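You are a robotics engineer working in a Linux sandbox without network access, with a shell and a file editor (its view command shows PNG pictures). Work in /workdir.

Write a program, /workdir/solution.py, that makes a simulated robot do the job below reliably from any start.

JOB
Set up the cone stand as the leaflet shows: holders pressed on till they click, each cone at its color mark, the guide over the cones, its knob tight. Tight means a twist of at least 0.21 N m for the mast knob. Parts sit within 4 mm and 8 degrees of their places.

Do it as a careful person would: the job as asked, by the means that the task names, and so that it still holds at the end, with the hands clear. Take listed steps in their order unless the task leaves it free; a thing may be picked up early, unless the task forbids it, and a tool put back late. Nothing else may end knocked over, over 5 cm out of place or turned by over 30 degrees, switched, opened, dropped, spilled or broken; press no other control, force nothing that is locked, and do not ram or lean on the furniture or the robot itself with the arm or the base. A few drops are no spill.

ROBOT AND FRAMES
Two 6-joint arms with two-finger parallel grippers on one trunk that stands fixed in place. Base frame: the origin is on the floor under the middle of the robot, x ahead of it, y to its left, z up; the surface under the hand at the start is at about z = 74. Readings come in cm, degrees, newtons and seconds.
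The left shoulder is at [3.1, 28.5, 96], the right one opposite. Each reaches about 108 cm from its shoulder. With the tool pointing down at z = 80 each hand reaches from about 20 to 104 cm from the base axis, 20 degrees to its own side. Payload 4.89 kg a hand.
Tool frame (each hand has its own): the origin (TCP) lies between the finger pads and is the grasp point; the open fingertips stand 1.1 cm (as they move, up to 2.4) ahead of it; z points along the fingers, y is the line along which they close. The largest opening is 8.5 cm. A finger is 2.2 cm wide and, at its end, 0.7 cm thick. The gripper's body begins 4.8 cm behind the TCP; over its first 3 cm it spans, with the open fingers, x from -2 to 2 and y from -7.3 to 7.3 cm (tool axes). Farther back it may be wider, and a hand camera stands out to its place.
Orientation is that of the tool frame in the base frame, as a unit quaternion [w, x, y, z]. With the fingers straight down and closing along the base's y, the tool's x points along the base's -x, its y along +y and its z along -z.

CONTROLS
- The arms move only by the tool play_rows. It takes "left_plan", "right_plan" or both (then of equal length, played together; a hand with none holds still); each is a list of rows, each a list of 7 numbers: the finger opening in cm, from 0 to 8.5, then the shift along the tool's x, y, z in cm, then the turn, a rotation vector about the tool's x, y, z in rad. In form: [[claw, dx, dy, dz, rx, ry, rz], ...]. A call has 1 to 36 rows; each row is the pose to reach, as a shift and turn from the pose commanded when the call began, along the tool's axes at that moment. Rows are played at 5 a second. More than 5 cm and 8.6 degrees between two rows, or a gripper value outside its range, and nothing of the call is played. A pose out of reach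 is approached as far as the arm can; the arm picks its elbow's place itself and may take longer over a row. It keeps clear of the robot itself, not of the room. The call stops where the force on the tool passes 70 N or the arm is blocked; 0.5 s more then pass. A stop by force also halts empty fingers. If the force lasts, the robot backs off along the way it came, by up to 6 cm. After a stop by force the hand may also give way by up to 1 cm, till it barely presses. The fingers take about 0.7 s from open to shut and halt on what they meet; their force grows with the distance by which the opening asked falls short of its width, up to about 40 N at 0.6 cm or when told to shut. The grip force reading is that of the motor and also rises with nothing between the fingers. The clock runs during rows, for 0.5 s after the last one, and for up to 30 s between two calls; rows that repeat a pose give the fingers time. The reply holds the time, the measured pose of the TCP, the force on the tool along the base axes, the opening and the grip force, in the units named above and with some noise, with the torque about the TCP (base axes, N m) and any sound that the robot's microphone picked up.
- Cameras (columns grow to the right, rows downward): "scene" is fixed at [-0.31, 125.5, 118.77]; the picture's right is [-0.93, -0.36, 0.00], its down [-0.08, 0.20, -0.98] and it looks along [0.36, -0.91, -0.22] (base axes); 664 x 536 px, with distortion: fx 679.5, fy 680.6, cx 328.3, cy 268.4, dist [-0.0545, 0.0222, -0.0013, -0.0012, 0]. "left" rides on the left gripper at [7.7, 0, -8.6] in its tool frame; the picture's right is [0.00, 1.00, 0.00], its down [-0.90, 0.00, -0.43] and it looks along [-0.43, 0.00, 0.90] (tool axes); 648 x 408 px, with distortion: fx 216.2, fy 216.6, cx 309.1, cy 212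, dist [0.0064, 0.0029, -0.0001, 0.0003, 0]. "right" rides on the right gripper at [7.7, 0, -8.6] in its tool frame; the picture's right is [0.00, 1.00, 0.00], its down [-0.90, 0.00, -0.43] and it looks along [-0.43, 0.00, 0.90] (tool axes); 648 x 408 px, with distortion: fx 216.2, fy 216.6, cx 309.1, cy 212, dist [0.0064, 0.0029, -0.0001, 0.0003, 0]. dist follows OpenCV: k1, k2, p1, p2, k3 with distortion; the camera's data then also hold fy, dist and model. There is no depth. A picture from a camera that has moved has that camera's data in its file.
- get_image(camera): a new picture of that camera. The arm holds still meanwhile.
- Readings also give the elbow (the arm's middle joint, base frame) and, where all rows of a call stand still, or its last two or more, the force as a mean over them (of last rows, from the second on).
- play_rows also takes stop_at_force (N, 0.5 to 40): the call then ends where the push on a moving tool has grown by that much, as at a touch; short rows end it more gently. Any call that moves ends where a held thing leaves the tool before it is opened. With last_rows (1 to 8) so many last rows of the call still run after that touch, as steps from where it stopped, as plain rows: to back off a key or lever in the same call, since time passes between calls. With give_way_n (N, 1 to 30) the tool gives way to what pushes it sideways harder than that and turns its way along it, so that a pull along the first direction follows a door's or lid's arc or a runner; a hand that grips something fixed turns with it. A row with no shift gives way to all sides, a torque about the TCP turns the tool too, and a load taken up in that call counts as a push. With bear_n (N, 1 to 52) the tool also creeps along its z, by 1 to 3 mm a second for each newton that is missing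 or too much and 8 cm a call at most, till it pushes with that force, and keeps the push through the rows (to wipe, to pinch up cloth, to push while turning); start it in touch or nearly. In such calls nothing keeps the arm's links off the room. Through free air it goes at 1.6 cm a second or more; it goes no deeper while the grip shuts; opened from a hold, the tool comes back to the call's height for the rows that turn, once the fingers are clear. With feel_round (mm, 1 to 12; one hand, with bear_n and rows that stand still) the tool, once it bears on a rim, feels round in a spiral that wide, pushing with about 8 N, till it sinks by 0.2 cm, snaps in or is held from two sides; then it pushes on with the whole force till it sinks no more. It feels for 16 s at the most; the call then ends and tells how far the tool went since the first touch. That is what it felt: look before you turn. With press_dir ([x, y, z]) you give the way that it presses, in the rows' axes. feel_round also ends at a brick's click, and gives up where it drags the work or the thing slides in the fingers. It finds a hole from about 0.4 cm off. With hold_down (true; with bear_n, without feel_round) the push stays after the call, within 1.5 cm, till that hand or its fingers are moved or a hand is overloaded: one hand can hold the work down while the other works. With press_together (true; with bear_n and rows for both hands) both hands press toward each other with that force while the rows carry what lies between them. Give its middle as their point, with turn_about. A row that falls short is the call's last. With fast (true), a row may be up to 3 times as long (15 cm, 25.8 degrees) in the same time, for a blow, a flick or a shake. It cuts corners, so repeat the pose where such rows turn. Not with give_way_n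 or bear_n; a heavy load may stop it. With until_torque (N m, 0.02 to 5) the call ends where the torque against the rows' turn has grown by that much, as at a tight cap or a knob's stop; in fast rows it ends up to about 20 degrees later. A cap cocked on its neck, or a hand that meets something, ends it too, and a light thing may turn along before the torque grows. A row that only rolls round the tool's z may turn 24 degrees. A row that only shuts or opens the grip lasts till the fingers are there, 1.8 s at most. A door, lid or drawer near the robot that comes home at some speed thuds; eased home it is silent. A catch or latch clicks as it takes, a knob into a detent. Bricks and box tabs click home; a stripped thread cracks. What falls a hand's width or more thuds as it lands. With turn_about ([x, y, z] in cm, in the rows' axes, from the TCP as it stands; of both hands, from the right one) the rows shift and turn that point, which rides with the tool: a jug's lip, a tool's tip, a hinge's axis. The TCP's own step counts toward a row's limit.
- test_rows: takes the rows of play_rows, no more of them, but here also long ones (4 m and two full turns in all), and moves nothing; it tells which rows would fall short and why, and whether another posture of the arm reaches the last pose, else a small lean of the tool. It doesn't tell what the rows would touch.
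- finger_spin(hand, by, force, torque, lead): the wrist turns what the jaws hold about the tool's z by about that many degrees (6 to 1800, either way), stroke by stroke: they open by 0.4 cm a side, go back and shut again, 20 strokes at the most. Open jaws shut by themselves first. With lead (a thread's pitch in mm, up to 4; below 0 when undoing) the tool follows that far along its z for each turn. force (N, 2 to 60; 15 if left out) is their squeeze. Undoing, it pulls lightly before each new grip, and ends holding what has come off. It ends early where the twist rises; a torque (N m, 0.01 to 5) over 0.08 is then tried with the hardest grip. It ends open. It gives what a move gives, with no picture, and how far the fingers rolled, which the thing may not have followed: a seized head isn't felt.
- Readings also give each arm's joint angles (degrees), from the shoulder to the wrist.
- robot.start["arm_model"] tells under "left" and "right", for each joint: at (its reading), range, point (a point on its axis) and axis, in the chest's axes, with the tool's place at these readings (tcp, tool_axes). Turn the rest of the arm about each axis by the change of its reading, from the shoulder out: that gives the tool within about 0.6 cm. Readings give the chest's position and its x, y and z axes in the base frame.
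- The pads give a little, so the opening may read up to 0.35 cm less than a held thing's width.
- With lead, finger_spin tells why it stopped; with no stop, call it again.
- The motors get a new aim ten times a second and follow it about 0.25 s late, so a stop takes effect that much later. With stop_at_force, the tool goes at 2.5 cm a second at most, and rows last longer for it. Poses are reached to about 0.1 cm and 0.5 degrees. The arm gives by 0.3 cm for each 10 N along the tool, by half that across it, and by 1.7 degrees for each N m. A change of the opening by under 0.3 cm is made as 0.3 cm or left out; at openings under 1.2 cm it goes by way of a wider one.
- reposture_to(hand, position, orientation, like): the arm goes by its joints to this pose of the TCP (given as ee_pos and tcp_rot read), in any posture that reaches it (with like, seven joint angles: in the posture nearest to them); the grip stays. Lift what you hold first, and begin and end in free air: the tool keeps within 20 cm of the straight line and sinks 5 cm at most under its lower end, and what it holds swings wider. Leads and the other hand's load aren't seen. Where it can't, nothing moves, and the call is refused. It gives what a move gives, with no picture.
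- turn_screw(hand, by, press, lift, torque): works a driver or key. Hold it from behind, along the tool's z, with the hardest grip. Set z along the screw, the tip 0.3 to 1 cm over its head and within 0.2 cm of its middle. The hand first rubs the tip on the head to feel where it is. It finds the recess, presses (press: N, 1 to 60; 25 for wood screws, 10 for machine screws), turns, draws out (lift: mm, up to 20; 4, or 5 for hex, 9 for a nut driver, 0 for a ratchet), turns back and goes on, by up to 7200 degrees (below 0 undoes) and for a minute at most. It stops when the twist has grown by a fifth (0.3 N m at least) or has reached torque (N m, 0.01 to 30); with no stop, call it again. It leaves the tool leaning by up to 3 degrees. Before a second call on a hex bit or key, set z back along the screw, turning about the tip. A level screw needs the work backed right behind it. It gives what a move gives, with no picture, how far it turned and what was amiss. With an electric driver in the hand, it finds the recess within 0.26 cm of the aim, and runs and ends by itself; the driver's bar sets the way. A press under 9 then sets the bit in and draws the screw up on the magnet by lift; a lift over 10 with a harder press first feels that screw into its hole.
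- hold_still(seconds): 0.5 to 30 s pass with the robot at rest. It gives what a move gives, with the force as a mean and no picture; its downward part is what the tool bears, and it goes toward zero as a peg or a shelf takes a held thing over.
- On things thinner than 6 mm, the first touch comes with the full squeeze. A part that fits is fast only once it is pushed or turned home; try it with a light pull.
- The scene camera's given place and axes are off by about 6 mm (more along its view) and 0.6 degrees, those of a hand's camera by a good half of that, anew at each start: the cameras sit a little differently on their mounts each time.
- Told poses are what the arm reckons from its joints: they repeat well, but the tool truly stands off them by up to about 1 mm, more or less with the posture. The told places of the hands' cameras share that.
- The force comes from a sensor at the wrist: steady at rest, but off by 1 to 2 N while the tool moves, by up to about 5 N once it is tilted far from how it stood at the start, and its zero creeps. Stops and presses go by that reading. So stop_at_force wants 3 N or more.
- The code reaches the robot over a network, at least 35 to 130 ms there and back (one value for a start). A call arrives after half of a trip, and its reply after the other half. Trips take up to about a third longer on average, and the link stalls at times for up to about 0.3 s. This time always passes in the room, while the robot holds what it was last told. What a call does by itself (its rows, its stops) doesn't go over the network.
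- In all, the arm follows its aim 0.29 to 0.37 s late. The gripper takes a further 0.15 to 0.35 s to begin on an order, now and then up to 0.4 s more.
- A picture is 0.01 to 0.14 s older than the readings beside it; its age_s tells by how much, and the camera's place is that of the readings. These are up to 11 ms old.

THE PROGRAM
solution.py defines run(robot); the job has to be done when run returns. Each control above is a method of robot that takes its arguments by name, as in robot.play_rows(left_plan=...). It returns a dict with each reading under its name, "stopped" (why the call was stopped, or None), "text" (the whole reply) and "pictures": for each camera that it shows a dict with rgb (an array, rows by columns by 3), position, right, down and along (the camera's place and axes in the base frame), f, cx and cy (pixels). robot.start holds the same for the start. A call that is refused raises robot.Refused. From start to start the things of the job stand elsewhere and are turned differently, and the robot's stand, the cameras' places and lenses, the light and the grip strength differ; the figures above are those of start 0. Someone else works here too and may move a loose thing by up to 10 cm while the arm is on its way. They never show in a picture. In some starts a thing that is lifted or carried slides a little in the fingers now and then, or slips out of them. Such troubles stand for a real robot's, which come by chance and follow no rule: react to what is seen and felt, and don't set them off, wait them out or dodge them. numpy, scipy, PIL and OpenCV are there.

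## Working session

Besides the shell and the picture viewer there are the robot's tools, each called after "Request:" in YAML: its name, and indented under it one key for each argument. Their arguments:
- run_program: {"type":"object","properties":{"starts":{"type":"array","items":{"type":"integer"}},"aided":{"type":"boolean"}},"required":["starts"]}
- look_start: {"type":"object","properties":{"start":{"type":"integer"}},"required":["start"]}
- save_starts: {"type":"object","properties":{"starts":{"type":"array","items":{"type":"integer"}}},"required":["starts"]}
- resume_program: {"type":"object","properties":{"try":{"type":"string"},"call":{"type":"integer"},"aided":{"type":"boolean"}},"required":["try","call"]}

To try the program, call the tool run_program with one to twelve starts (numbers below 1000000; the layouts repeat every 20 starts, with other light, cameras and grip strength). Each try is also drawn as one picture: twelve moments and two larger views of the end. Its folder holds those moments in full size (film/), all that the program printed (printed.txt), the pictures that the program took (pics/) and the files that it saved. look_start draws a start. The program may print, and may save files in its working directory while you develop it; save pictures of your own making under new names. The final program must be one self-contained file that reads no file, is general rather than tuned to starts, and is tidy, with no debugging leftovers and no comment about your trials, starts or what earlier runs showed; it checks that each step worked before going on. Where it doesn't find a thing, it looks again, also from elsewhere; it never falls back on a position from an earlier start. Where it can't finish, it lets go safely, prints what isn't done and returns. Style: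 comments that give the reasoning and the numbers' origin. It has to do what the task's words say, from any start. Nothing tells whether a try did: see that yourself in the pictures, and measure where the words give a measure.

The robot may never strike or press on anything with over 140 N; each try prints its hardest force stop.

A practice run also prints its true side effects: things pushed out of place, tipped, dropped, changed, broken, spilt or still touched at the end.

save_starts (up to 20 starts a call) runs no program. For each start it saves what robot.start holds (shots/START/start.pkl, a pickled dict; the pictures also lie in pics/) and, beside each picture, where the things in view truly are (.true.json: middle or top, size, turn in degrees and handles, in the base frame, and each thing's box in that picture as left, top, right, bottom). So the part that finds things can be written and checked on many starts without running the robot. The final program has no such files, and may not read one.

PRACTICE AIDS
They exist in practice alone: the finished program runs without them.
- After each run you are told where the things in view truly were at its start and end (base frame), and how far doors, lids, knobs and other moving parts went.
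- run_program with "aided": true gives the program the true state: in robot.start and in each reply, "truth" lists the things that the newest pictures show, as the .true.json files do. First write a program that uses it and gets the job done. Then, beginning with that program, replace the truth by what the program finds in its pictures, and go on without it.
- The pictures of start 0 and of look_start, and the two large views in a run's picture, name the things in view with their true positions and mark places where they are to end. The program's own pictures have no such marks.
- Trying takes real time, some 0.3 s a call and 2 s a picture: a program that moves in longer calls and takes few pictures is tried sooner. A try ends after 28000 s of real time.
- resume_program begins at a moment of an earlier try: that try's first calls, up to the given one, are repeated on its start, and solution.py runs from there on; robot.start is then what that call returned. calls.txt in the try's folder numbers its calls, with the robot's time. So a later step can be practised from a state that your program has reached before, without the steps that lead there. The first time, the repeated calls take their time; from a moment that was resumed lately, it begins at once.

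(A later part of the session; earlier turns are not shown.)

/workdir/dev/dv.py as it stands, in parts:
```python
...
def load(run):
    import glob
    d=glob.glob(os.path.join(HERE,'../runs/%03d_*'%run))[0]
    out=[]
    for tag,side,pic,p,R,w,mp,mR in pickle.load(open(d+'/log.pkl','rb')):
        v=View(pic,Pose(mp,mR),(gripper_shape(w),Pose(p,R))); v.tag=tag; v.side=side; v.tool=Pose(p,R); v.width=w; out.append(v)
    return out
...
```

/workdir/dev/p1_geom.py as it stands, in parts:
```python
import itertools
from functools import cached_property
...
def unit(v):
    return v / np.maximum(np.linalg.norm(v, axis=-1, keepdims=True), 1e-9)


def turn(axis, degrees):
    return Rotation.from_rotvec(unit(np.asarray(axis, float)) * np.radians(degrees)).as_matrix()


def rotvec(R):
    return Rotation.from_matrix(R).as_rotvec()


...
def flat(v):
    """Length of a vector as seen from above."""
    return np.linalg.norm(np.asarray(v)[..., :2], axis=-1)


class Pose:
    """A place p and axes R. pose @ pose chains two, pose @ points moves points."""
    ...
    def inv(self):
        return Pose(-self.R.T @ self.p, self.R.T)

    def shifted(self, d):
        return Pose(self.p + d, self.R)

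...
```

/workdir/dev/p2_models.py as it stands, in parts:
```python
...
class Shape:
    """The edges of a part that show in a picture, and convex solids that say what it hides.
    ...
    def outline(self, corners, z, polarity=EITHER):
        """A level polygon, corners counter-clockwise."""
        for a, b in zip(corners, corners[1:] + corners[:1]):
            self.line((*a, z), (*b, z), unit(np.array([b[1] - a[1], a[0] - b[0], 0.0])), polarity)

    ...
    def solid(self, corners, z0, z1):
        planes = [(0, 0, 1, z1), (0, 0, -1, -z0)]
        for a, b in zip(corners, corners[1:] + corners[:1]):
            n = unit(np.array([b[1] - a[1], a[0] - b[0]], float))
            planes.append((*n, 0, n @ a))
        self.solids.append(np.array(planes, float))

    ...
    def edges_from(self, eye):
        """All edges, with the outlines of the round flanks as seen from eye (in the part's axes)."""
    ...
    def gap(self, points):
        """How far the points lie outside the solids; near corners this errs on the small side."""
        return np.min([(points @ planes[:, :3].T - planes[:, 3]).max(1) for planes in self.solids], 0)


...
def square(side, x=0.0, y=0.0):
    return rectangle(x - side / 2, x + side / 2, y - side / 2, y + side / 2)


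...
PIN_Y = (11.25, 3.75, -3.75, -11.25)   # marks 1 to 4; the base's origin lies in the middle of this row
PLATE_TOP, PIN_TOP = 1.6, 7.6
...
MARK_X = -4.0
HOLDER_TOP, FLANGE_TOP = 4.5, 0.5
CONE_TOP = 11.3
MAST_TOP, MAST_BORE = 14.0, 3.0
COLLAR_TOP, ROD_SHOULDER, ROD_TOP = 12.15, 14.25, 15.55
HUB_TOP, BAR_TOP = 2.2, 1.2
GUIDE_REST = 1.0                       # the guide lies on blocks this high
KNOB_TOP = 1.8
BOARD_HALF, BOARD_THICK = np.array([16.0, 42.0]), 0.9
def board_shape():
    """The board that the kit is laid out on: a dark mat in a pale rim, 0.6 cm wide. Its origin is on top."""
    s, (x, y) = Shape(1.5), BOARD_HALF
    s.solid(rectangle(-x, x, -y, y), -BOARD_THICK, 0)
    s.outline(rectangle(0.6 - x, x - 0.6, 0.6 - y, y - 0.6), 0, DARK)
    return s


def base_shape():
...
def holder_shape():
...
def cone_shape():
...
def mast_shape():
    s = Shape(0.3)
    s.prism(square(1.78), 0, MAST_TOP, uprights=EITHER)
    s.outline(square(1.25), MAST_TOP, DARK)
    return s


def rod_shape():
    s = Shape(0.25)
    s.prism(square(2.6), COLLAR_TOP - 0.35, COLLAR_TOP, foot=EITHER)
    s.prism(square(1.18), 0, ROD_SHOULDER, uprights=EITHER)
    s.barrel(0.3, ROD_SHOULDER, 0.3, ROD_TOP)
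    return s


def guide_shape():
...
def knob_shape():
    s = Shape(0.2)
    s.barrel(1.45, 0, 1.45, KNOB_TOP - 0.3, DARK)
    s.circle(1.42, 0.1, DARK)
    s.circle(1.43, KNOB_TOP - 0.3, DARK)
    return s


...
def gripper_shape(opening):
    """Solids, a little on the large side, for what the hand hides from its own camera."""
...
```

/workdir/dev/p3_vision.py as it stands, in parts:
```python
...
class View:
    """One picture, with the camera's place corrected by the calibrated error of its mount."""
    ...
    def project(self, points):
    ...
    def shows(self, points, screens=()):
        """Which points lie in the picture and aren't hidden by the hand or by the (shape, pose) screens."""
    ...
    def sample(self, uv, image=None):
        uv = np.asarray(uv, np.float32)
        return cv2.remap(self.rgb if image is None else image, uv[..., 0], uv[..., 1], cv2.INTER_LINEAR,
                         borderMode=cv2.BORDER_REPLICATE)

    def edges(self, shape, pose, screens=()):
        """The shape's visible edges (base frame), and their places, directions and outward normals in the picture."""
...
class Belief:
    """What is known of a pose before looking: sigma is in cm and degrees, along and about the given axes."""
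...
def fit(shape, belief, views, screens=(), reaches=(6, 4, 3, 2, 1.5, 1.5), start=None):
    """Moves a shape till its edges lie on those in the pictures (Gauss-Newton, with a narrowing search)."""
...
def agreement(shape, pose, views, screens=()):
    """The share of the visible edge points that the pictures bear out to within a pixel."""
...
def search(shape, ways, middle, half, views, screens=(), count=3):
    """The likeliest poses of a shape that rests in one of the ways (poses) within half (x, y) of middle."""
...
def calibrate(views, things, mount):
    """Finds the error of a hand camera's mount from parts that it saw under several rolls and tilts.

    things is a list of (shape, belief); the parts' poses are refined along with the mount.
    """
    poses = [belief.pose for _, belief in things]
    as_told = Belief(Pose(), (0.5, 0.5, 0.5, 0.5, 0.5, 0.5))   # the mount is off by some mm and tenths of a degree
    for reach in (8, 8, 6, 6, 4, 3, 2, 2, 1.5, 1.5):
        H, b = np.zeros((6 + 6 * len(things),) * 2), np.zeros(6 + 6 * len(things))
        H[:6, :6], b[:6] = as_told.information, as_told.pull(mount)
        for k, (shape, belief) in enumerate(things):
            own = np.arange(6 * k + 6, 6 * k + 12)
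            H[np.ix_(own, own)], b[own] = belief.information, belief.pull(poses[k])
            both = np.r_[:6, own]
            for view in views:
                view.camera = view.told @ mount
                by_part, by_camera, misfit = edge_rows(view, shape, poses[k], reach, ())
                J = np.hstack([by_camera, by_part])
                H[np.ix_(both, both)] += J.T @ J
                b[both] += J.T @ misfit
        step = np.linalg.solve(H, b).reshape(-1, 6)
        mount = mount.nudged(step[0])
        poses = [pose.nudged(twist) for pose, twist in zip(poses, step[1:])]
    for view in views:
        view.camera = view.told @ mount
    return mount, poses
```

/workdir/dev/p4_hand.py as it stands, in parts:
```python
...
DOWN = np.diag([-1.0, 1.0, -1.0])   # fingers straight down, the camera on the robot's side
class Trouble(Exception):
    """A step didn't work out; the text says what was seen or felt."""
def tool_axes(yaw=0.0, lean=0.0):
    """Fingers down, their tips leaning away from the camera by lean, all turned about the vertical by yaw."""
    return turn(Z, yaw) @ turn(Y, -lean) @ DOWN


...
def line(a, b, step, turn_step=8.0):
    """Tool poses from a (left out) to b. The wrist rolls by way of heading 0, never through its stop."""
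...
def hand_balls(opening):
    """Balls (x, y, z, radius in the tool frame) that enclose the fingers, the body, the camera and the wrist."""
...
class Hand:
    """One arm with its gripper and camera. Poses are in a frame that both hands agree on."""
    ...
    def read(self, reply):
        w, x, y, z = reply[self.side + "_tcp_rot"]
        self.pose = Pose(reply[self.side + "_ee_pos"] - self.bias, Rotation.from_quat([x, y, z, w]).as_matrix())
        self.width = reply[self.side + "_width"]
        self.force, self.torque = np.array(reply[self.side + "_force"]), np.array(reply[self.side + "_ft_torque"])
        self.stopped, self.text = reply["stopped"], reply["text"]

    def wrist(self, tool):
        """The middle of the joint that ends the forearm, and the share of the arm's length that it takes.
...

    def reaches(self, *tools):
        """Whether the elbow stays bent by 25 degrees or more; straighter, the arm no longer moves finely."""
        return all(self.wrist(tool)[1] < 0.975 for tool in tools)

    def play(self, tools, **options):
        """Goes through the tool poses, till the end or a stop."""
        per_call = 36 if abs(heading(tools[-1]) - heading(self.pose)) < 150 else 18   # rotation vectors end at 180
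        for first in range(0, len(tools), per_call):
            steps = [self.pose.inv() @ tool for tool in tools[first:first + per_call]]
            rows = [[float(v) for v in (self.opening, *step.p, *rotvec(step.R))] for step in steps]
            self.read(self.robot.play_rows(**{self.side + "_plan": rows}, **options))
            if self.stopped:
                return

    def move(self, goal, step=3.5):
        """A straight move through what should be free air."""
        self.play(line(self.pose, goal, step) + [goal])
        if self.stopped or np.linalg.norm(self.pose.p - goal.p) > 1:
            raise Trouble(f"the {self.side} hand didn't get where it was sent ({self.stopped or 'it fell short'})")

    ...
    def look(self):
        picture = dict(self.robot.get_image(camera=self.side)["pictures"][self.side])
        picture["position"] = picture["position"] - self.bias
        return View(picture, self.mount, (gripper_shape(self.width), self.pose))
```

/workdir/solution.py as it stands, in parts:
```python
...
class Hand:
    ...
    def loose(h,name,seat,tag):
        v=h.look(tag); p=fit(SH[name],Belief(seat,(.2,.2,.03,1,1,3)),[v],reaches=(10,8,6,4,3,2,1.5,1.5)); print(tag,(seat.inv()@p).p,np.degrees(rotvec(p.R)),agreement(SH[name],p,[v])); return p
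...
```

```bash
cd /workdir/dev; cat > p5_scene.py <<'EOF'
# ---------------------------------------------------------------- what is where

@dataclass(eq=False)
class Kind:
    name: str
    shape: Shape
    top: float = 0.0       # its height
    period: int = 0        # the turn after which it looks and fits the same; 0 for round parts
    rest: float = 0.0      # how far over the board it is laid out
    tips: float = 0.0      # how far over its foot the fingertips go
    width: float = 0.0     # its width between the fingers there
    clear: float = 0.0     # how far over its seat it is free of what it goes on
    mouth: float = 0.0     # how far over its seat it stops if it misses
    push: float = 0.0      # N that bring it home

    @property
    def turns(self):
        return [Pose(R=turn(Z, a)) for a in range(0, 360, self.period or 15)]

    @cached_property
    def points(self):
        """Points all over its outline."""
        return np.vstack([self.shape.edges_from(100 * eye)[k::4, :3] for k, eye in ((0, X), (2, Y))])


BASE = Kind("base", base_shape(), PIN_TOP, 360)
# A holder slides down its pin with up to 14 N and clicks at about 25 N; the other fits are loose.
HOLDER = Kind("holder", holder_shape(), HOLDER_TOP, tips=1.3, width=3.2, clear=6.0, mouth=6.0, push=28)
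CONE = Kind("cone", cone_shape(), CONE_TOP, tips=7.7, width=4.2, clear=5.6, mouth=5.5, push=8)
MAST = Kind("mast", mast_shape(), MAST_TOP, 90, tips=10.7, width=1.8, clear=3.0, mouth=3.0, push=20)
ROD = Kind("rod", rod_shape(), ROD_TOP, 90, tips=12.45, width=1.2, clear=3.0, mouth=3.0, push=20)
GUIDE = Kind("guide", guide_shape(), HUB_TOP, 360, GUIDE_REST, tips=0.3, width=2.8, clear=3.4, mouth=2.1, push=8)
KNOB = Kind("knob", knob_shape(), KNOB_TOP, tips=0.25, width=3.0, clear=1.2, mouth=1.2, push=4)
KIT = {BASE: 1, GUIDE: 1, CONE: 4, MAST: 1, ROD: 1, HOLDER: 4, KNOB: 1}   # large before small: they hide things
BOARD = board_shape()
SURE = 0.45   # agreement; right fits reach 0.5 to 0.9, wrong ones stay under 0.4


class Part:
    """A part of the kit. It rides with its carrier: the hand that holds it, or the part that it is set on."""

    def __init__(self, kind, pose):
        self.kind, self.carrier, self.local = kind, None, pose
        self.colour = None

    @property
    def pose(self):
        return self.carrier.pose @ self.local if self.carrier else self.local

    def put(self, pose, carrier):
        self.carrier, self.local = carrier, carrier.pose.inv() @ pose if carrier else pose

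    @property
    def middle(self):
        return self.pose @ (0, 0, self.kind.top / 2)


def find_board(views):
    """The board's pose from its green mat, or None: first by the green area, then by the mat's edges."""
    grid = np.stack(np.meshgrid(np.arange(15.0, 110), np.arange(-85.0, 86), [74 + BOARD_THICK], indexing="ij"), -1)[:, :, 0]
    votes = np.zeros(grid.shape[:2], np.float32)
    for view in views:
        red, green, _ = np.moveaxis(view.sample(view.project(grid)), -1, 0)
        seen = view.shows(grid.reshape(-1, 3)).reshape(votes.shape)
        votes += seen * np.where(green + 3 > 1.3 * (red + 3), 1, -0.5)   # under any cast only the mat is that green
    share = cv2.blur(votes, tuple(int(2 * half) - 1 for half in BOARD_HALF[::-1]), borderType=cv2.BORDER_CONSTANT)
    middle = grid[np.unravel_index(share.argmax(), share.shape)]
    ways = [Pose(R=turn(Z, a)) for a in np.arange(-12, 12.1, 1.5)]
    pose = fit(BOARD, Belief(search(BOARD, ways, middle, (2, 2), views)[0], (1, 1, 0.2, 0.05, 0.05, 1)), views)
    return pose if share.max() > 0.2 and agreement(BOARD, pose, views) > 0.2 else None


def resting_ways(kind, doubt):
    """Poses, from the board's top, in which a part may rest: as laid out (doubt 0), or in rarer ways."""
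    step = 3 if kind.period == 360 else 15
    if doubt == 0:
        return [Pose((0, 0, kind.rest), turn(Z, a)) for a in ((-step, 0, step) if kind.period else (0,))]
    if kind.period:
        return [Pose((0, 0, z), turn(Z, a)) for z in {0, kind.rest} for a in range(0, kind.period, step)]
    on_rim = [Pose((0, 0, -0.3), turn(turn(Z, a) @ X, tilt)) for a in range(0, 360, 45) for tilt in (17, 33)]
    return [Pose(), Pose((0, 0, -BOARD_THICK)), *on_rim]


def colour_at(points, views, screens):
    """The typical logarithms of red, green and blue at the points; the median leaves out glare and print."""
    seen = [view.sample(view.project(points)[None])[0][view.shows(points, screens)] for view in views]
    seen = np.vstack(seen)
    return np.log(np.median(seen, 0) + 5) if len(seen) else None


class Scene:
    """The board, the parts and what must not be touched."""

    def __init__(self, board):
        self.board, self.parts, self.blocks = board, [], []
        self.room = Shape()   # in the board's frame: the table, and the leaflet, which leans back behind the board
        self.room.solid(square(300), -10, -BOARD_THICK)
        self.room.solids.append(np.array([(-0.894, 0, 0.447, -15.6), (0, 0, 1, 27), (0, 1, 0, 32), (0, -1, 0, 32)]))

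    def all(self, kind):
        return [part for part in self.parts if part.kind is kind]

    def screens(self, *but):
        return [(part.kind.shape, part.pose) for part in self.parts if part not in but] + self.blocks

    def clearance(self, hand, tools, opening, part=None, grip=None):
        """The least gap between the hand at these poses (with part at grip, if given) and all but that part."""
        balls = hand_balls(opening)
        if grip:
            balls = np.vstack([balls, np.c_[grip @ part.kind.points, np.zeros(len(part.kind.points))]])
        points = np.vstack([np.vstack([tool @ balls[:, :3], hand.wrist(tool)[0]]) for tool in tools])
        radii = np.tile(np.append(balls[:, 3], 8), len(tools))
        ground = min((shape.gap(self.board.inv() @ points) - radii).min() for shape in (BOARD, self.room))
        things = min((shape.gap(pose.inv() @ points) - radii).min() for shape, pose in self.screens(part))
        return ground, things

    def refine(self, kind, guess, views, screens):
        """(agreement, pose) of a loose part: standing level, unless a free fit in several views is clearly better."""
        fits = []
        if len(views) > 1:
            guess = fit(kind.shape, Belief(guess, (1, 1, 0.4, 10, 10, 4)), views, screens)
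            fits.append((agreement(kind.shape, guess, views, screens) - 0.06, guess))
        if guess.tilt < 25:
            heights = self.board.p[2] + np.array([kind.rest, 0, -BOARD_THICK])
            level = Pose((*guess.p[:2], heights[np.abs(heights - guess.p[2]).argmin()]), turn(Z, guess.yaw))
            play = 0.5 if kind in (MAST, ROD) else 0.05   # these two stand loosely in blocks
            level = fit(kind.shape, Belief(level, (1, 1, 0.02, play, play, 4)), views, screens)
            fits.append((agreement(kind.shape, level, views, screens), level))
        return max(fits, key=lambda item: item[0], default=(0, guess))

    def candidates(self, kind, ways, middle, half, views, count, but=None):
        """(agreement, pose) of what looks like a part of that kind and isn't one of the known parts, best first."""
        screens, found = self.screens(but), []
        middle = np.append(middle[:2], self.board.p[2])
        for guess in search(kind.shape, ways, middle, half, views, screens, count):
            score, pose = self.refine(kind, guess, views, screens)
            if score > SURE and self.is_free(kind, pose, but):
                found.append((score, pose))
        return sorted(found, key=lambda item: -item[0])

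    def is_free(self, kind, pose, but=None):
        middle = pose @ (0, 0, kind.top / 2)
        return all(flat(part.middle - middle) > 2.5 for part in self.parts if part is not but and not part.carrier)

    def take_stock(self, kinds, regions, doubt):
        """Adds the parts that are still missing; a region is (middle, half, views). Returns the kinds still short."""
        for kind in kinds:
            missing = KIT[kind] - len(self.all(kind))
            if missing:
                ways = [Pose(R=self.board.R) @ way for way in resting_ways(kind, doubt)]
                found = [(*item, region[2]) for region in regions
                         for item in self.candidates(kind, ways, *region, count=2 * missing + 2)]
                for _, pose, views in sorted(found, key=lambda item: -item[0]):
                    if len(self.all(kind)) < KIT[kind] and self.is_free(kind, pose):
                        self.add(Part(kind, pose), views)
        return [kind for kind in kinds if len(self.all(kind)) < KIT[kind]]

    def add(self, part, views):
        self.parts.append(part)
        self.note_colour(part, views)
        if part.kind in (MAST, ROD) and part.pose.tilt < 10:
            block = Shape()
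            block.solid(square(3.6), 0, 2.4)
            self.blocks.append((block, part.pose))

    def note_colour(self, part, views):
        if part.kind is CONE:
            flank = [turn(Z, a) @ (3.0 - 0.095 * z, 0, z) for a in range(0, 360, 20) for z in (4, 6, 8)]
            colour = colour_at(part.pose @ flank, views, self.screens())
            part.colour = part.colour if colour is None else colour

    def track(self, part, views, half=2.0):
        """Measures a loose part where it was last seen; tells whether it is still there."""
        way = Pose((0, 0, part.pose.p[2] - self.board.p[2]), part.pose.R)
        found = self.candidates(part.kind, [way], part.pose.p, (half, half), views, 2, part)
        if found:
            part.put(found[0][1], None)
        return bool(found)


EOF
cat > p6_job.py <<'EOF'
# ---------------------------------------------------------------- the job

class Job:
    def __init__(self, robot):
        self.hands = [Hand(robot, "left"), Hand(robot, "right")]
        self.scene = None
        self.marks = None

    # ------------------------------------------------------------ getting about

    def park(self, hand):
        """Beside the board's near corner, out of the other hand's way."""
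        goal = Pose((42, 45 * hand.outward, 108), DOWN)
        if np.linalg.norm(hand.pose.p - goal.p) > 2:
            self.travel(hand, goal, alone=False)

    def held(self, hand):
        return next((part for part in self.scene.parts if part.carrier is hand), None)

    def travel(self, hand, goal, alone=True):
        """Up, over and down, no higher than it takes to clear everything: what slips then hasn't far to fall."""
        for other in self.hands:
            if alone and other is not hand:
                self.park(other)
        part = self.held(hand)
        opening = hand.width if part else max(hand.width, hand.opening)
        # An empty hand crosses above the tallest loose part, in case one has been moved into its way.
        lowest = min(hand.pose.p[2], goal.p[2]) if part or flat(goal.p - hand.pose.p) < 3 else self.scene.board.p[2] + 20
        for z, pull in itertools.product(lowest + np.arange(0, 40.0), (0, 8, 16)):
            a, b = (pose.shifted(Z * max(z - pose.p[2], 0)) for pose in (hand.pose, goal))
            via = line(a, b, np.linalg.norm(b.p - a.p) / 1.9 + 1e-3, 360)[0]
            stops = [a, via.shifted(-pull * X), b] if pull else [a, b]
            tools = [a] + [tool for start, end in zip(stops, stops[1:]) for tool in line(start, end, 1.5)]
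            ground, things = self.scene.clearance(hand, tools, opening, part, part and part.local)
            if ground > 0.8 and things > 0.8 and hand.reaches(*tools[1:]):
                for stop in (*stops, goal):
                    if np.linalg.norm(stop.p - hand.pose.p) > 0.3 or stop is b:
                        hand.move(stop)
                return
        raise Trouble(f"no free way for the {hand.side} hand")

    def look_from(self, hand, place, yaw=0.0, lean=0.0):
        """A picture with the TCP at that place, or as near to it as the hand gets freely."""
        for back, up in sorted(itertools.product(range(0, 30, 3), range(0, 24, 3)), key=sum):
            tool = Pose(place + back * unit((hand.shoulder - place) * (1, 1, 0)) + up * Z, tool_axes(yaw, lean))
            if hand.reaches(tool) and min(self.scene.clearance(hand, [tool], 8.5, self.held(hand))) > 2:
                self.travel(hand, tool)
                return hand.look()
        raise Trouble(f"no place for the {hand.side} hand to look from")

    # ------------------------------------------------------------ first look

    def survey(self):
        for x, z in ((58, 110), (45, 115), (68, 115)):
            for hand in self.hands:
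                hand.move(Pose((x, 24 * hand.outward, z), DOWN))
            views = [hand.look() for hand in self.hands]
            board = find_board(views)
            if board:
                break
        else:
            raise Trouble("the board wasn't found")
        scene = self.scene = Scene(board)
        regions = []
        for hand in self.hands:
            self.calibrate_camera(hand)
            regions.append(self.look_over(hand, 0))
        for shift in (0, 8, -8):
            if shift:
                regions = [self.look_over(hand, shift) for hand in self.hands[::-1]]
            if not any(scene.take_stock(KIT, regions, doubt) == [] for doubt in (0, 1)):
                continue
            return
        raise Trouble("not found: " + ", ".join(kind.name for kind in scene.take_stock(KIT, [], 0)))

    def look_over(self, hand, shift):
        """Three pictures of the hand's half of the board, as a region to search in."""
        board = self.scene.board
        views = [self.look_from(hand, board @ (x + shift, y * hand.outward, 26)) for x, y in ((-2, 18), (8, 29), (-2, 40))]
        return board @ (0, 24 * hand.outward, 0), (22, 26), views

    def calibrate_camera(self, hand):
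        """Finds the error of the camera's mount from the base and the guide, seen under rolls and tilts."""
        scene = self.scene
        known = scene.all(BASE) if hand is not self.hands[0] else []
        for attempt in range(4):
            scene.parts = []
            region = (scene.board.p, (20, 22), [self.look_from(hand, scene.board @ (4, 5 * attempt * hand.outward, 28))])
            if scene.take_stock((BASE, GUIDE), [region], 0) and scene.take_stock((BASE, GUIDE), [region], 1):
                continue
            base, guide = scene.parts
            place = scene.board @ (-3, 0, 19)
            views = [self.look_from(hand, place + dx * X, yaw, lean)
                     for yaw, lean, dx in ((0, -20, 2), (80, 0, 0), (0, 25, -3), (-80, 0, 0), (0, 0, 2))]
            things = [(part.kind.shape, Belief(part.pose, (1, 1, 0.3, 0.05, 0.05, 2))) for part in scene.parts]
            mount, poses = calibrate(views, things, hand.mount)
            scores = [agreement(shape, pose, [view]) for (shape, _), pose in zip(things, poses) for view in views]
            print(hand.side, mount.p, np.degrees(rotvec(mount.R)), [p.p for p in poses], np.round(scores, 2))  # DEV
            if min(scores) > SURE:   # else one of the two was moved between the pictures
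                break
        else:
            raise Trouble("the base and the guide weren't both found")
        hand.mount = mount
        # The arms disagree by about 1 mm; the second one takes the first one's frame.
        if known and np.linalg.norm(poses[0].p - known[0].pose.p) < 0.4:
            hand.bias = poses[0].p - known[0].pose.p
            hand.pose = hand.pose.shifted(-hand.bias)
        for part, pose in zip(scene.parts, poses):
            part.put(pose.shifted(-hand.bias), None)
        scene.board.p[2] = base.pose.p[2]
        labels = [[(MARK_X + x, y + dy, PLATE_TOP) for x in (-0.3, 0, 0.3) for dy in (-1.5, -1.2, -0.9, 0.9, 1.2, 1.5)] for y in PIN_Y]
        self.marks = [colour_at(poses[0] @ label, views, ()) for label in labels]
EOF
cat > x_log.py <<'EOF'

# ---- DEV
import pickle, sys, time, traceback
np.set_printoptions(precision=3, suppress=True, linewidth=170)
LOG = []
_look = Hand.look
def _logged(self):
    v = _look(self)
    f = sys._getframe(1); tag = f.f_code.co_name + '<' + f.f_back.f_code.co_name
    LOG.append(dict(tag=tag, side=self.side, tool=(self.pose.p, self.pose.R), width=self.width, bias=self.bias, mount=(self.mount.p, self.mount.R),
                    parts=[(p.kind.name, p.pose.p, p.pose.R, p.carrier is self) for p in (JOB[0].scene.parts if JOB and JOB[0].scene else [])]))
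    v.no = len(LOG) - 1
    return v
Hand.look = _logged
JOB = []
_init = Job.__init__
def _init2(self, robot):
    _init(self, robot); JOB.append(self)
Job.__init__ = _init2
_run = run
def run(robot):
    try: _run(robot)
    finally:
        pickle.dump(LOG, open('log.pkl', 'wb'))
EOF
cat > e7.py <<'EOF'
def run(robot):
    job=Job(robot)
    try:
        job.survey()
    except Trouble as t: print('TROUBLE',t)
    print(job.marks)
    for p in job.scene.parts: print(p.kind.name,p.middle,round(p.pose.yaw,1),round(p.pose.tilt,1),p.colour)
EOF
sed -i 's/^import itertools$/import itertools\nfrom dataclasses import dataclass/' p1_geom.py
python3 - <<'EOF'
s=open('/workdir/dev/p5_scene.py').read()
s=s.replace("things = min((shape.gap(pose.inv() @ points) - radii).min() for shape, pose in self.screens(part))","things = min(((shape.gap(pose.inv() @ points) - radii).min() for shape, pose in self.screens(part)), default=9)")
open('/workdir/dev/p5_scene.py','w').write(s)
s=open('/workdir/dev/p3_vision.py').read()
s=s.replace("for reach in (8, 8, 6, 6, 4, 3, 2, 2, 1.5, 1.5):","for reach in (12, 10, 8, 8, 6, 4, 3, 2, 2, 1.5, 1.5):")
open('/workdir/dev/p3_vision.py','w').write(s)
EOF
cat p1_geom.py p2_models.py p3_vision.py p4_hand.py p5_scene.py p6_job.py e7.py x_log.py > ../solution.py
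cat > t2.py <<'EOF'
import sys; sys.path.insert(0,'..')
from solution import *
import json
for s in range(20):
    d=pickle.load(open(f'../shots/{s}/start.pkl','rb')); views=[]
    T={t['name']:t for c in ['scene','left','right'] for t in json.load(open(f'../shots/{s}/pics/000_{c}.true.json'))['things']}
    for side in ('left','right'):
        w,x,y,z=d[side+'_tcp_rot']; tool=Pose(d[side+'_ee_pos'],Rotation.from_quat([x,y,z,w]).as_matrix())
        views.append(View(d['pictures'][side],Pose(),(gripper_shape(8.5),tool)))
    b=find_board(views); print(s, b and (b.p-[*T['cone stand board']['centre'][:2],74.9],round(b.yaw,1),round(agreement(BOARD,b,views),2)))
EOF
python3 t2.py
```

```text
0 (array([ 0.363, -0.922, -0.215]), np.float64(0.2), np.float64(0.51))
1 (array([ 0.083, -0.145, -0.325]), np.float64(-0.1), np.float64(0.77))
2 (array([-0.174,  0.348,  0.109]), np.float64(0.5), np.float64(0.51))
3 (array([-0.561,  0.185,  0.166]), np.float64(0.4), np.float64(0.68))
4 (array([-0.129,  0.421,  0.203]), np.float64(0.3), np.float64(0.76))
5 (array([0.096, 0.006, 0.074]), np.float64(-0.4), np.float64(0.38))
6 (array([0.135, 0.083, 0.02 ]), np.float64(0.1), np.float64(0.53))
7 (array([ 0.404,  0.125, -0.305]), np.float64(-0.4), np.float64(0.54))
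8 (array([0.07 , 0.075, 0.077]), np.float64(-0.8), np.float64(0.81))
9 (array([-0.092, -0.258,  0.444]), np.float64(-1.4), np.float64(0.63))
10 (array([-0.065, -0.107, -0.019]), np.float64(0.3), np.float64(0.6))
11 (array([-0.186,  0.054, -0.229]), np.float64(0.3), np.float64(0.47))
12 None
13 (array([-0.388, -0.662,  0.044]), np.float64(0.4), np.float64(0.6))
14 (array([0.189, 0.003, 0.155]), np.float64(0.2), np.float64(0.61))
15 (array([-0.2  ,  0.163, -0.304]), np.float64(0.4), np.float64(0.39))
16 (array([0.151, 0.09 , 0.195]), np.float64(0.4), np.float64(0.66))
17 (array([ 0.019, -0.7  , -0.095]), np.float64(0.1), np.float64(0.64))
18 (array([-0.35 , -0.425,  0.033]), np.float64(-0.1), np.float64(0.74))
19 (array([-0.259, -0.412, -0.202]), np.float64(-0.0), np.float64(0.68))
```

```bash
cd /workdir/dev; python3 - <<'EOF'
s=open('/workdir/dev/p5_scene.py').read()
s=s.replace('''        red, green, _ = np.moveaxis(view.sample(view.project(grid)), -1, 0)
        seen = view.shows(grid.reshape(-1, 3)).reshape(votes.shape)
        votes += seen * np.where(green + 3 > 1.3 * (red + 3), 1, -0.5)   # under any cast only the mat is that green
''','''        green, light = (view.rgb[..., 1] + 3) / (view.rgb[..., 0] + 3), view.rgb.sum(2)
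        green /= np.median(green[light >= np.percentile(light, 80)])   # the pale table tells the colour cast
        seen = view.shows(grid.reshape(-1, 3)).reshape(votes.shape)
        votes += seen * np.where(view.sample(view.project(grid), green) > 1.25, 1, -0.5)
''')
s=s.replace("    return pose if share.max() > 0.2","    print(share.max())  # DEV\n    return pose if share.max() > 0.2")
open('/workdir/dev/p5_scene.py','w').write(s)
EOF
cat > build.sh <<'EOF'
#!/bin/sh
cd /workdir/dev; cat p1_geom.py p2_models.py p3_vision.py p4_hand.py p5_scene.py p6_job.py "$@" > ../solution.py; python3 -m pyflakes ../solution.py 2>/dev/null | head; python3 -m py_compile ../solution.py
EOF
chmod +x build.sh; ./build.sh e7.py x_log.py; python3 t2.py | paste - -
```

```text
0.7567042	0 (array([ 0.363, -0.922, -0.215]), np.float64(0.2), np.float64(0.51))
0.61095995	1 (array([ 0.083, -0.145, -0.325]), np.float64(-0.1), np.float64(0.77))
0.88593084	2 (array([-0.174,  0.348,  0.109]), np.float64(0.5), np.float64(0.51))
0.8229693	3 (array([-0.561,  0.186,  0.166]), np.float64(0.4), np.float64(0.68))
0.73766035	4 (array([-0.129,  0.421,  0.203]), np.float64(0.3), np.float64(0.76))
0.5038865	5 (array([0.096, 0.006, 0.074]), np.float64(-0.4), np.float64(0.38))
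0.99067235	6 (array([0.135, 0.083, 0.02 ]), np.float64(0.1), np.float64(0.53))
0.84453946	7 (array([ 0.404,  0.125, -0.305]), np.float64(-0.4), np.float64(0.54))
0.6989895	8 (array([0.07 , 0.075, 0.077]), np.float64(-0.8), np.float64(0.81))
0.97726387	9 (array([-0.092, -0.258,  0.444]), np.float64(-1.4), np.float64(0.63))
0.7751652	10 (array([-0.065, -0.107, -0.019]), np.float64(0.3), np.float64(0.6))
0.8013992	11 (array([-0.186,  0.054, -0.229]), np.float64(0.3), np.float64(0.47))
0.8124757	12 (array([-0.182, -0.267, -0.317]), np.float64(0.1), np.float64(0.5))
1.016129	13 (array([-0.388, -0.662,  0.044]), np.float64(0.4), np.float64(0.6))
0.88904005	14 (array([0.189, 0.003, 0.155]), np.float64(0.2), np.float64(0.61))
0.80956084	15 (array([-0.2  ,  0.163, -0.304]), np.float64(0.4), np.float64(0.39))
0.8194714	16 (array([0.151, 0.09 , 0.195]), np.float64(0.4), np.float64(0.66))
0.8814613	17 (array([ 0.019, -0.7  , -0.095]), np.float64(0.1), np.float64(0.64))
0.98892343	18 (array([-0.35 , -0.425,  0.033]), np.float64(-0.1), np.float64(0.74))
0.79595804	19 (array([-0.259, -0.412, -0.202]), np.float64(-0.0), np.float64(0.68))
```

```bash
cd /workdir/dev; sed -i 's/(1, 1, 0.2, 0.05, 0.05, 1)), views)/(1, 1, 0.05, 0.05, 0.05, 1)), views)/' p5_scene.py; ./build.sh e7.py x_log.py
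```

```text
(no output)
```

Request:
run_program:
  starts: [1,6,18]
  aided: true

```text
start 1: the program ran to its end; ended at 117 s after 63 calls; force stops 0; side effects: none; picture: runs/010_start1/film.png
truly, at the start (base frame, cm): cone stand base middle [62.9, 1.8, 78.7], turned -90.0 degrees; thread cone middle [60.2, 36.8, 80.6], turned 167.0 degrees; thread cone middle [41.6, 25.7, 80.6], turned 29.0 degrees; thread cone middle [62.2, 24.1, 80.6], turned 98.0 degrees; thread cone middle [47.8, 38.5, 80.6], turned 151.0 degrees; lower mast middle [66.7, -20.2, 81.9], turned -90.0 degrees; mast rod middle [66.6, -28.2, 82.7], turned -90.0 degrees; thread guide middle [47.3, 2.0, 77.0], turned -90.0 degrees; cone holder middle [42.0, -26.4, 77.1], turned -31.0 degrees; cone holder middle [41.4, -35.0, 77.1], turned -106.0 degrees; cone holder middle [54.1, -29.0, 77.1], turned -93.0 degrees; cone holder middle [61.9, -41.1, 76.9], turned -57.0 degrees; mast knob middle [41.9, -19.7, 75.8], turned -33.0 degrees; cone stand leaflet middle [87.7, 7.7, 87.3], turned -101.0 degrees; cone stand board middle [56.3, 1.9, 75.6], turned -90.0 degrees
truly, at the end (base frame, cm): cone stand base middle [62.9, 1.8, 78.7], turned -90.0 degrees; thread cone middle [60.2, 36.8, 80.6], turned 167.0 degrees; thread cone middle [41.6, 25.7, 80.6], turned 29.0 degrees; thread cone middle [62.2, 24.1, 80.6], turned 98.0 degrees; thread cone middle [47.8, 38.5, 80.6], turned 151.0 degrees; lower mast middle [66.7, -20.2, 81.9], turned -90.0 degrees; mast rod middle [66.6, -28.2, 82.7], turned -90.0 degrees; thread guide middle [47.3, 2.0, 77.0], turned -90.0 degrees; cone holder middle [42.0, -26.4, 77.1], turned -31.0 degrees; cone holder middle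 [41.4, -35.0, 77.1], turned -106.0 degrees; cone holder middle [54.1, -29.0, 77.1], turned -93.0 degrees; cone holder middle [61.9, -41.1, 76.9], turned -57.0 degrees; mast knob middle [41.9, -19.7, 75.8], turned -33.0 degrees; yellow t-shirt middle [90.9, 51.5, 77.6], its own corners (two of the hem, then the upper outer ends) [[90.5, 59.4, 74.5], [91.3, 52.2, 74.5], [81.1, 46.6, 74.5], [98.6, 57.0, 74.5]], the middle of its top edge [88.6, 43.1, 74.9], 21% lying open; laundry tray middle [90.0, 51.8, 77.7], turned 180.0 degrees
0.99514186
left [-0.061  0.222 -0.302] [-0.052  0.179  0.079] [array([61.125,  1.842, 74.883]), array([50.287,  1.936, 75.878])] [0.8  0.83 0.87 0.84 0.86 0.82 0.89 0.92 0.87 0.78]
right [-0.019  0.037 -0.022] [0.309 0.204 0.231] [array([61.178,  1.925, 74.869]), array([50.332,  1.991, 75.88 ])] [0.78 0.77 0.88 0.79 0.87 0.74 0.82 0.81 0.76 0.79]
[array([5.557, 5.159, 4.305], dtype=float32), array([4.877, 4.607, 5.12 ], dtype=float32), array([4.021, 4.952, 4.958], dtype=float32), array([5.08 , 4.704, 4.263], dtype=float32)]
base [61.125  1.844 78.683] -0.4 0.0 None
guide [50.28   1.908 76.994] -0.3 0.0 None
cone [60.286 36.761 80.57 ] -0.1 0.0 [4.709 4.387 4.064]
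cone [47.874 38.477 80.555] -0.1 0.0 [4.221 4.165 4.009]
cone [41.654 25.709 80.563] -0.1 0.0 [4.075 3.976 4.289]
cone [62.287 24.005 80.55 ] -0.1 0.0 [3.792 4.284 4.269]
mast [ 66.713 -20.199  81.873] -2.3 0.1 None
holder [66.995  2.24  77.132] -0.1 0.0 None
holder [ 54.099 -29.02   77.144] -0.1 0.0 None
holder [ 42.007 -26.465  77.14 ] -0.1 0.0 None
holder [ 41.377 -35.064  77.136] -0.1 0.0 None
knob [ 41.865 -19.755  75.787] -0.1 0.0 None
rod [ 66.638 -28.198  82.668] 0.3 0.3 None

start 6: the program ran to its end; ended at 77 s after 52 calls; force stops 0; side effects: none; picture: runs/010_start6/film.png
truly, at the start (base frame, cm): cone stand base middle [78.1, -4.0, 78.7], turned -90.0 degrees; thread cone middle [75.4, 34.6, 80.6], turned 147.0 degrees; thread cone middle [56.8, 14.9, 80.6], turned -26.0 degrees; thread cone middle [78.9, 15.9, 80.6], turned -177.0 degrees; thread cone middle [66.4, 34.9, 80.6], turned 158.0 degrees; lower mast middle [82.0, -26.0, 81.9], turned -90.0 degrees; mast rod middle [82.0, -34.0, 82.7], turned -90.0 degrees; thread guide middle [62.5, -4.0, 77.0], turned -90.0 degrees; cone holder middle [65.0, -30.6, 77.1], turned 4.0 degrees; cone holder middle [63.7, -47.4, 76.8], turned 168.0 degrees; cone holder middle [74.0, -31.0, 77.1], turned 86.0 degrees; cone holder middle [74.2, -45.2, 77.1], turned 97.0 degrees; mast knob middle [67.8, -22.8, 75.8], turned -53.0 degrees; cone stand board middle [71.5, -4.0, 75.6], turned -90.0 degrees
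truly, at the end (base frame, cm): cone stand base middle [78.1, -4.0, 78.7], turned -90.0 degrees; thread cone middle [75.4, 34.6, 80.6], turned 147.0 degrees; thread cone middle [56.8, 14.9, 80.6], turned -26.0 degrees; thread cone middle [78.9, 15.9, 80.6], turned -177.0 degrees; thread cone middle [66.4, 34.9, 80.6], turned 158.0 degrees; lower mast middle [82.0, -26.0, 81.9], turned -90.0 degrees; mast rod middle [82.0, -34.0, 82.7], turned -90.0 degrees; thread guide middle [62.5, -4.0, 77.0], turned -90.0 degrees; cone holder middle [65.0, -30.6, 77.1], turned 4.0 degrees; cone holder middle [63.7, -47.4, 76.8], turned 168.0 degrees; cone holder middle [74.0, -31.0, 77.1], turned 86.0 degrees; cone holder middle [74.2, -45.2, 77.1], turned 97.0 degrees; mast knob middle [67.8, -22.8, 75.8], turned -53.0 degrees
1.0456666
left [-0.099  0.112 -0.643] [-0.069  0.32   0.268] [array([76.306, -3.856, 75.002]), array([65.47 , -3.908, 75.97 ])] [0.77 0.8  0.86 0.82 0.88 0.81 0.88 0.92 0.84 0.8 ]
right [ 0.247 -0.153  0.054] [ 0.206 -0.269 -0.078] [array([76.193, -3.916, 74.928]), array([65.345, -3.94 , 75.934])] [0.78 0.79 0.85 0.81 0.87 0.78 0.84 0.9  0.83 0.78]
[array([5.532, 5.126, 4.34 ], dtype=float32), array([4.718, 4.497, 5.013], dtype=float32), array([3.812, 4.87 , 4.893], dtype=float32), array([4.983, 4.642, 4.224], dtype=float32)]
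base [76.306 -3.857 78.802] 0.1 0.0 None
guide [65.459 -3.88  77.108] 0.1 0.0 None
cone [66.381 35.002 80.652] 0.2 0.0 [4.476 4.383 4.239]
cone [75.408 34.743 80.674] 0.2 0.0 [4.733 4.404 3.995]
cone [79.029 16.029 80.674] 0.2 0.0 [3.867 4.432 4.393]
cone [56.943 14.923 80.657] 0.2 0.0 [4.35  4.226 4.488]
mast [ 82.034 -25.871  81.991] -1.7 0.1 None
rod [ 82.013 -33.878  82.775] -0.2 0.2 None
holder [ 74.02  -30.886  77.265] 0.2 0.0 None
holder [ 65.004 -30.514  77.268] 0.2 0.0 None
holder [82.122 -3.493 77.252] 0.2 0.0 None
holder [ 74.266 -45.063  77.249] 0.2 0.0 None
knob [ 67.78  -22.665  75.909] 0.2 0.0 None

start 18: the program ran to its end; ended at 45 s after 30 calls; force stops 0; side effects: none; picture: runs/010_start18/film.png
truly, at the start (base frame, cm): cone stand base middle [78.1, 11.0, 78.7], turned -90.0 degrees; thread cone middle [78.9, 47.2, 80.6], turned -134.0 degrees; thread cone middle [56.9, 39.7, 80.6], turned -168.0 degrees; thread cone middle [68.7, 32.0, 80.6], turned 94.0 degrees; thread cone middle [66.5, 46.0, 80.6], turned 79.0 degrees; lower mast middle [82.0, -11.0, 81.9], turned -90.0 degrees; mast rod middle [82.0, -19.0, 82.7], turned -90.0 degrees; thread guide middle [62.5, 11.0, 77.0], turned -90.0 degrees; cone holder middle [63.0, -19.0, 77.1], turned 9.0 degrees; cone holder middle [57.2, -27.2, 77.1], turned -128.0 degrees; cone holder middle [73.7, -13.5, 77.1], turned -154.0 degrees; cone holder middle [69.7, -27.9, 77.1], turned 20.0 degrees; mast knob middle [54.8, -8.1, 75.5], turned -18.0 degrees; cone stand board middle [71.5, 11.0, 75.6], turned -90.0 degrees
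truly, at the end (base frame, cm): cone stand base middle [78.1, 11.0, 78.7], turned -90.0 degrees; thread cone middle [78.9, 47.2, 80.6], turned -134.0 degrees; thread cone middle [56.9, 39.7, 80.6], turned -168.0 degrees; thread cone middle [68.7, 32.0, 80.6], turned 94.0 degrees; thread cone middle [66.5, 46.0, 80.6], turned 79.0 degrees; lower mast middle [82.0, -11.0, 81.9], turned -90.0 degrees; mast rod middle [82.0, -19.0, 82.7], turned -90.0 degrees; thread guide middle [62.5, 11.0, 77.0], turned -90.0 degrees; cone holder middle [63.0, -19.0, 77.1], turned 9.0 degrees; cone holder middle [57.2, -27.2, 77.1], turned -128.0 degrees; cone holder middle [73.7, -13.5, 77.1], turned -154.0 degrees; cone holder middle [69.7, -27.9, 77.1], turned 20.0 degrees; mast knob middle [54.8, -8.1, 75.5], turned -18.0 degrees; cone stand board middle [71.5, 11.0, 75.6], turned -90.0 degrees; cone stand leaflet middle [105.7, 6.4, 87.3], turned -85.0 degrees
0.96618736
left [0.305 0.106 0.305] [-0.15  -0.186 -0.123] [array([76.227, 10.897, 74.896]), array([65.379, 10.918, 75.851])] [0.8  0.81 0.85 0.83 0.87 0.8  0.89 0.9  0.89 0.77]
TROUBLE no free way for the right hand
[array([5.471, 4.99 , 4.064], dtype=float32), array([4.688, 4.383, 4.927], dtype=float32), array([3.797, 4.66 , 4.681], dtype=float32), array([4.873, 4.478, 4.059], dtype=float32)]
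base [75.838 10.664 78.715] 0.2 0.0 None
guide [64.826 10.715 77.004] -0.1 0.0 None
```

```bash
cd /workdir/dev; python3 - <<'EOF'
s=open('/workdir/dev/p5_scene.py').read()
old=s[s.index("    def is_free("):s.index("    def take_stock(")]
s=s.replace(old,'''    def is_free(self, kind, pose, but=None):
        """Whether a part could be there without sharing room with another."""
        points = pose @ np.vstack([kind.points, (0, 0, kind.top / 2)])
        return all(part.kind.shape.gap(part.pose.inv() @ points).min() > -0.4 for part in self.parts if part is not but)

''')
open('/workdir/dev/p5_scene.py','w').write(s)
s=open('/workdir/dev/p4_hand.py').read()
old=s[s.index("    def reaches("):s.index("    def play(")]
s=s.replace(old,'''    def reaches(self, *tools, stretch=0.975):
        """By default the elbow must stay bent by 25 degrees; straighter, the arm no longer moves finely."""
        return all(self.wrist(tool)[1] < stretch for tool in tools)

''')
open('/workdir/dev/p4_hand.py','w').write(s)
s=open('/workdir/dev/p6_job.py').read()
s=s.replace("hand.reaches(*tools[1:])","hand.reaches(*tools[1:], stretch=0.995)")
open('/workdir/dev/p6_job.py','w').write(s)
EOF
./build.sh e7.py x_log.py
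```

```text
(no output)
```

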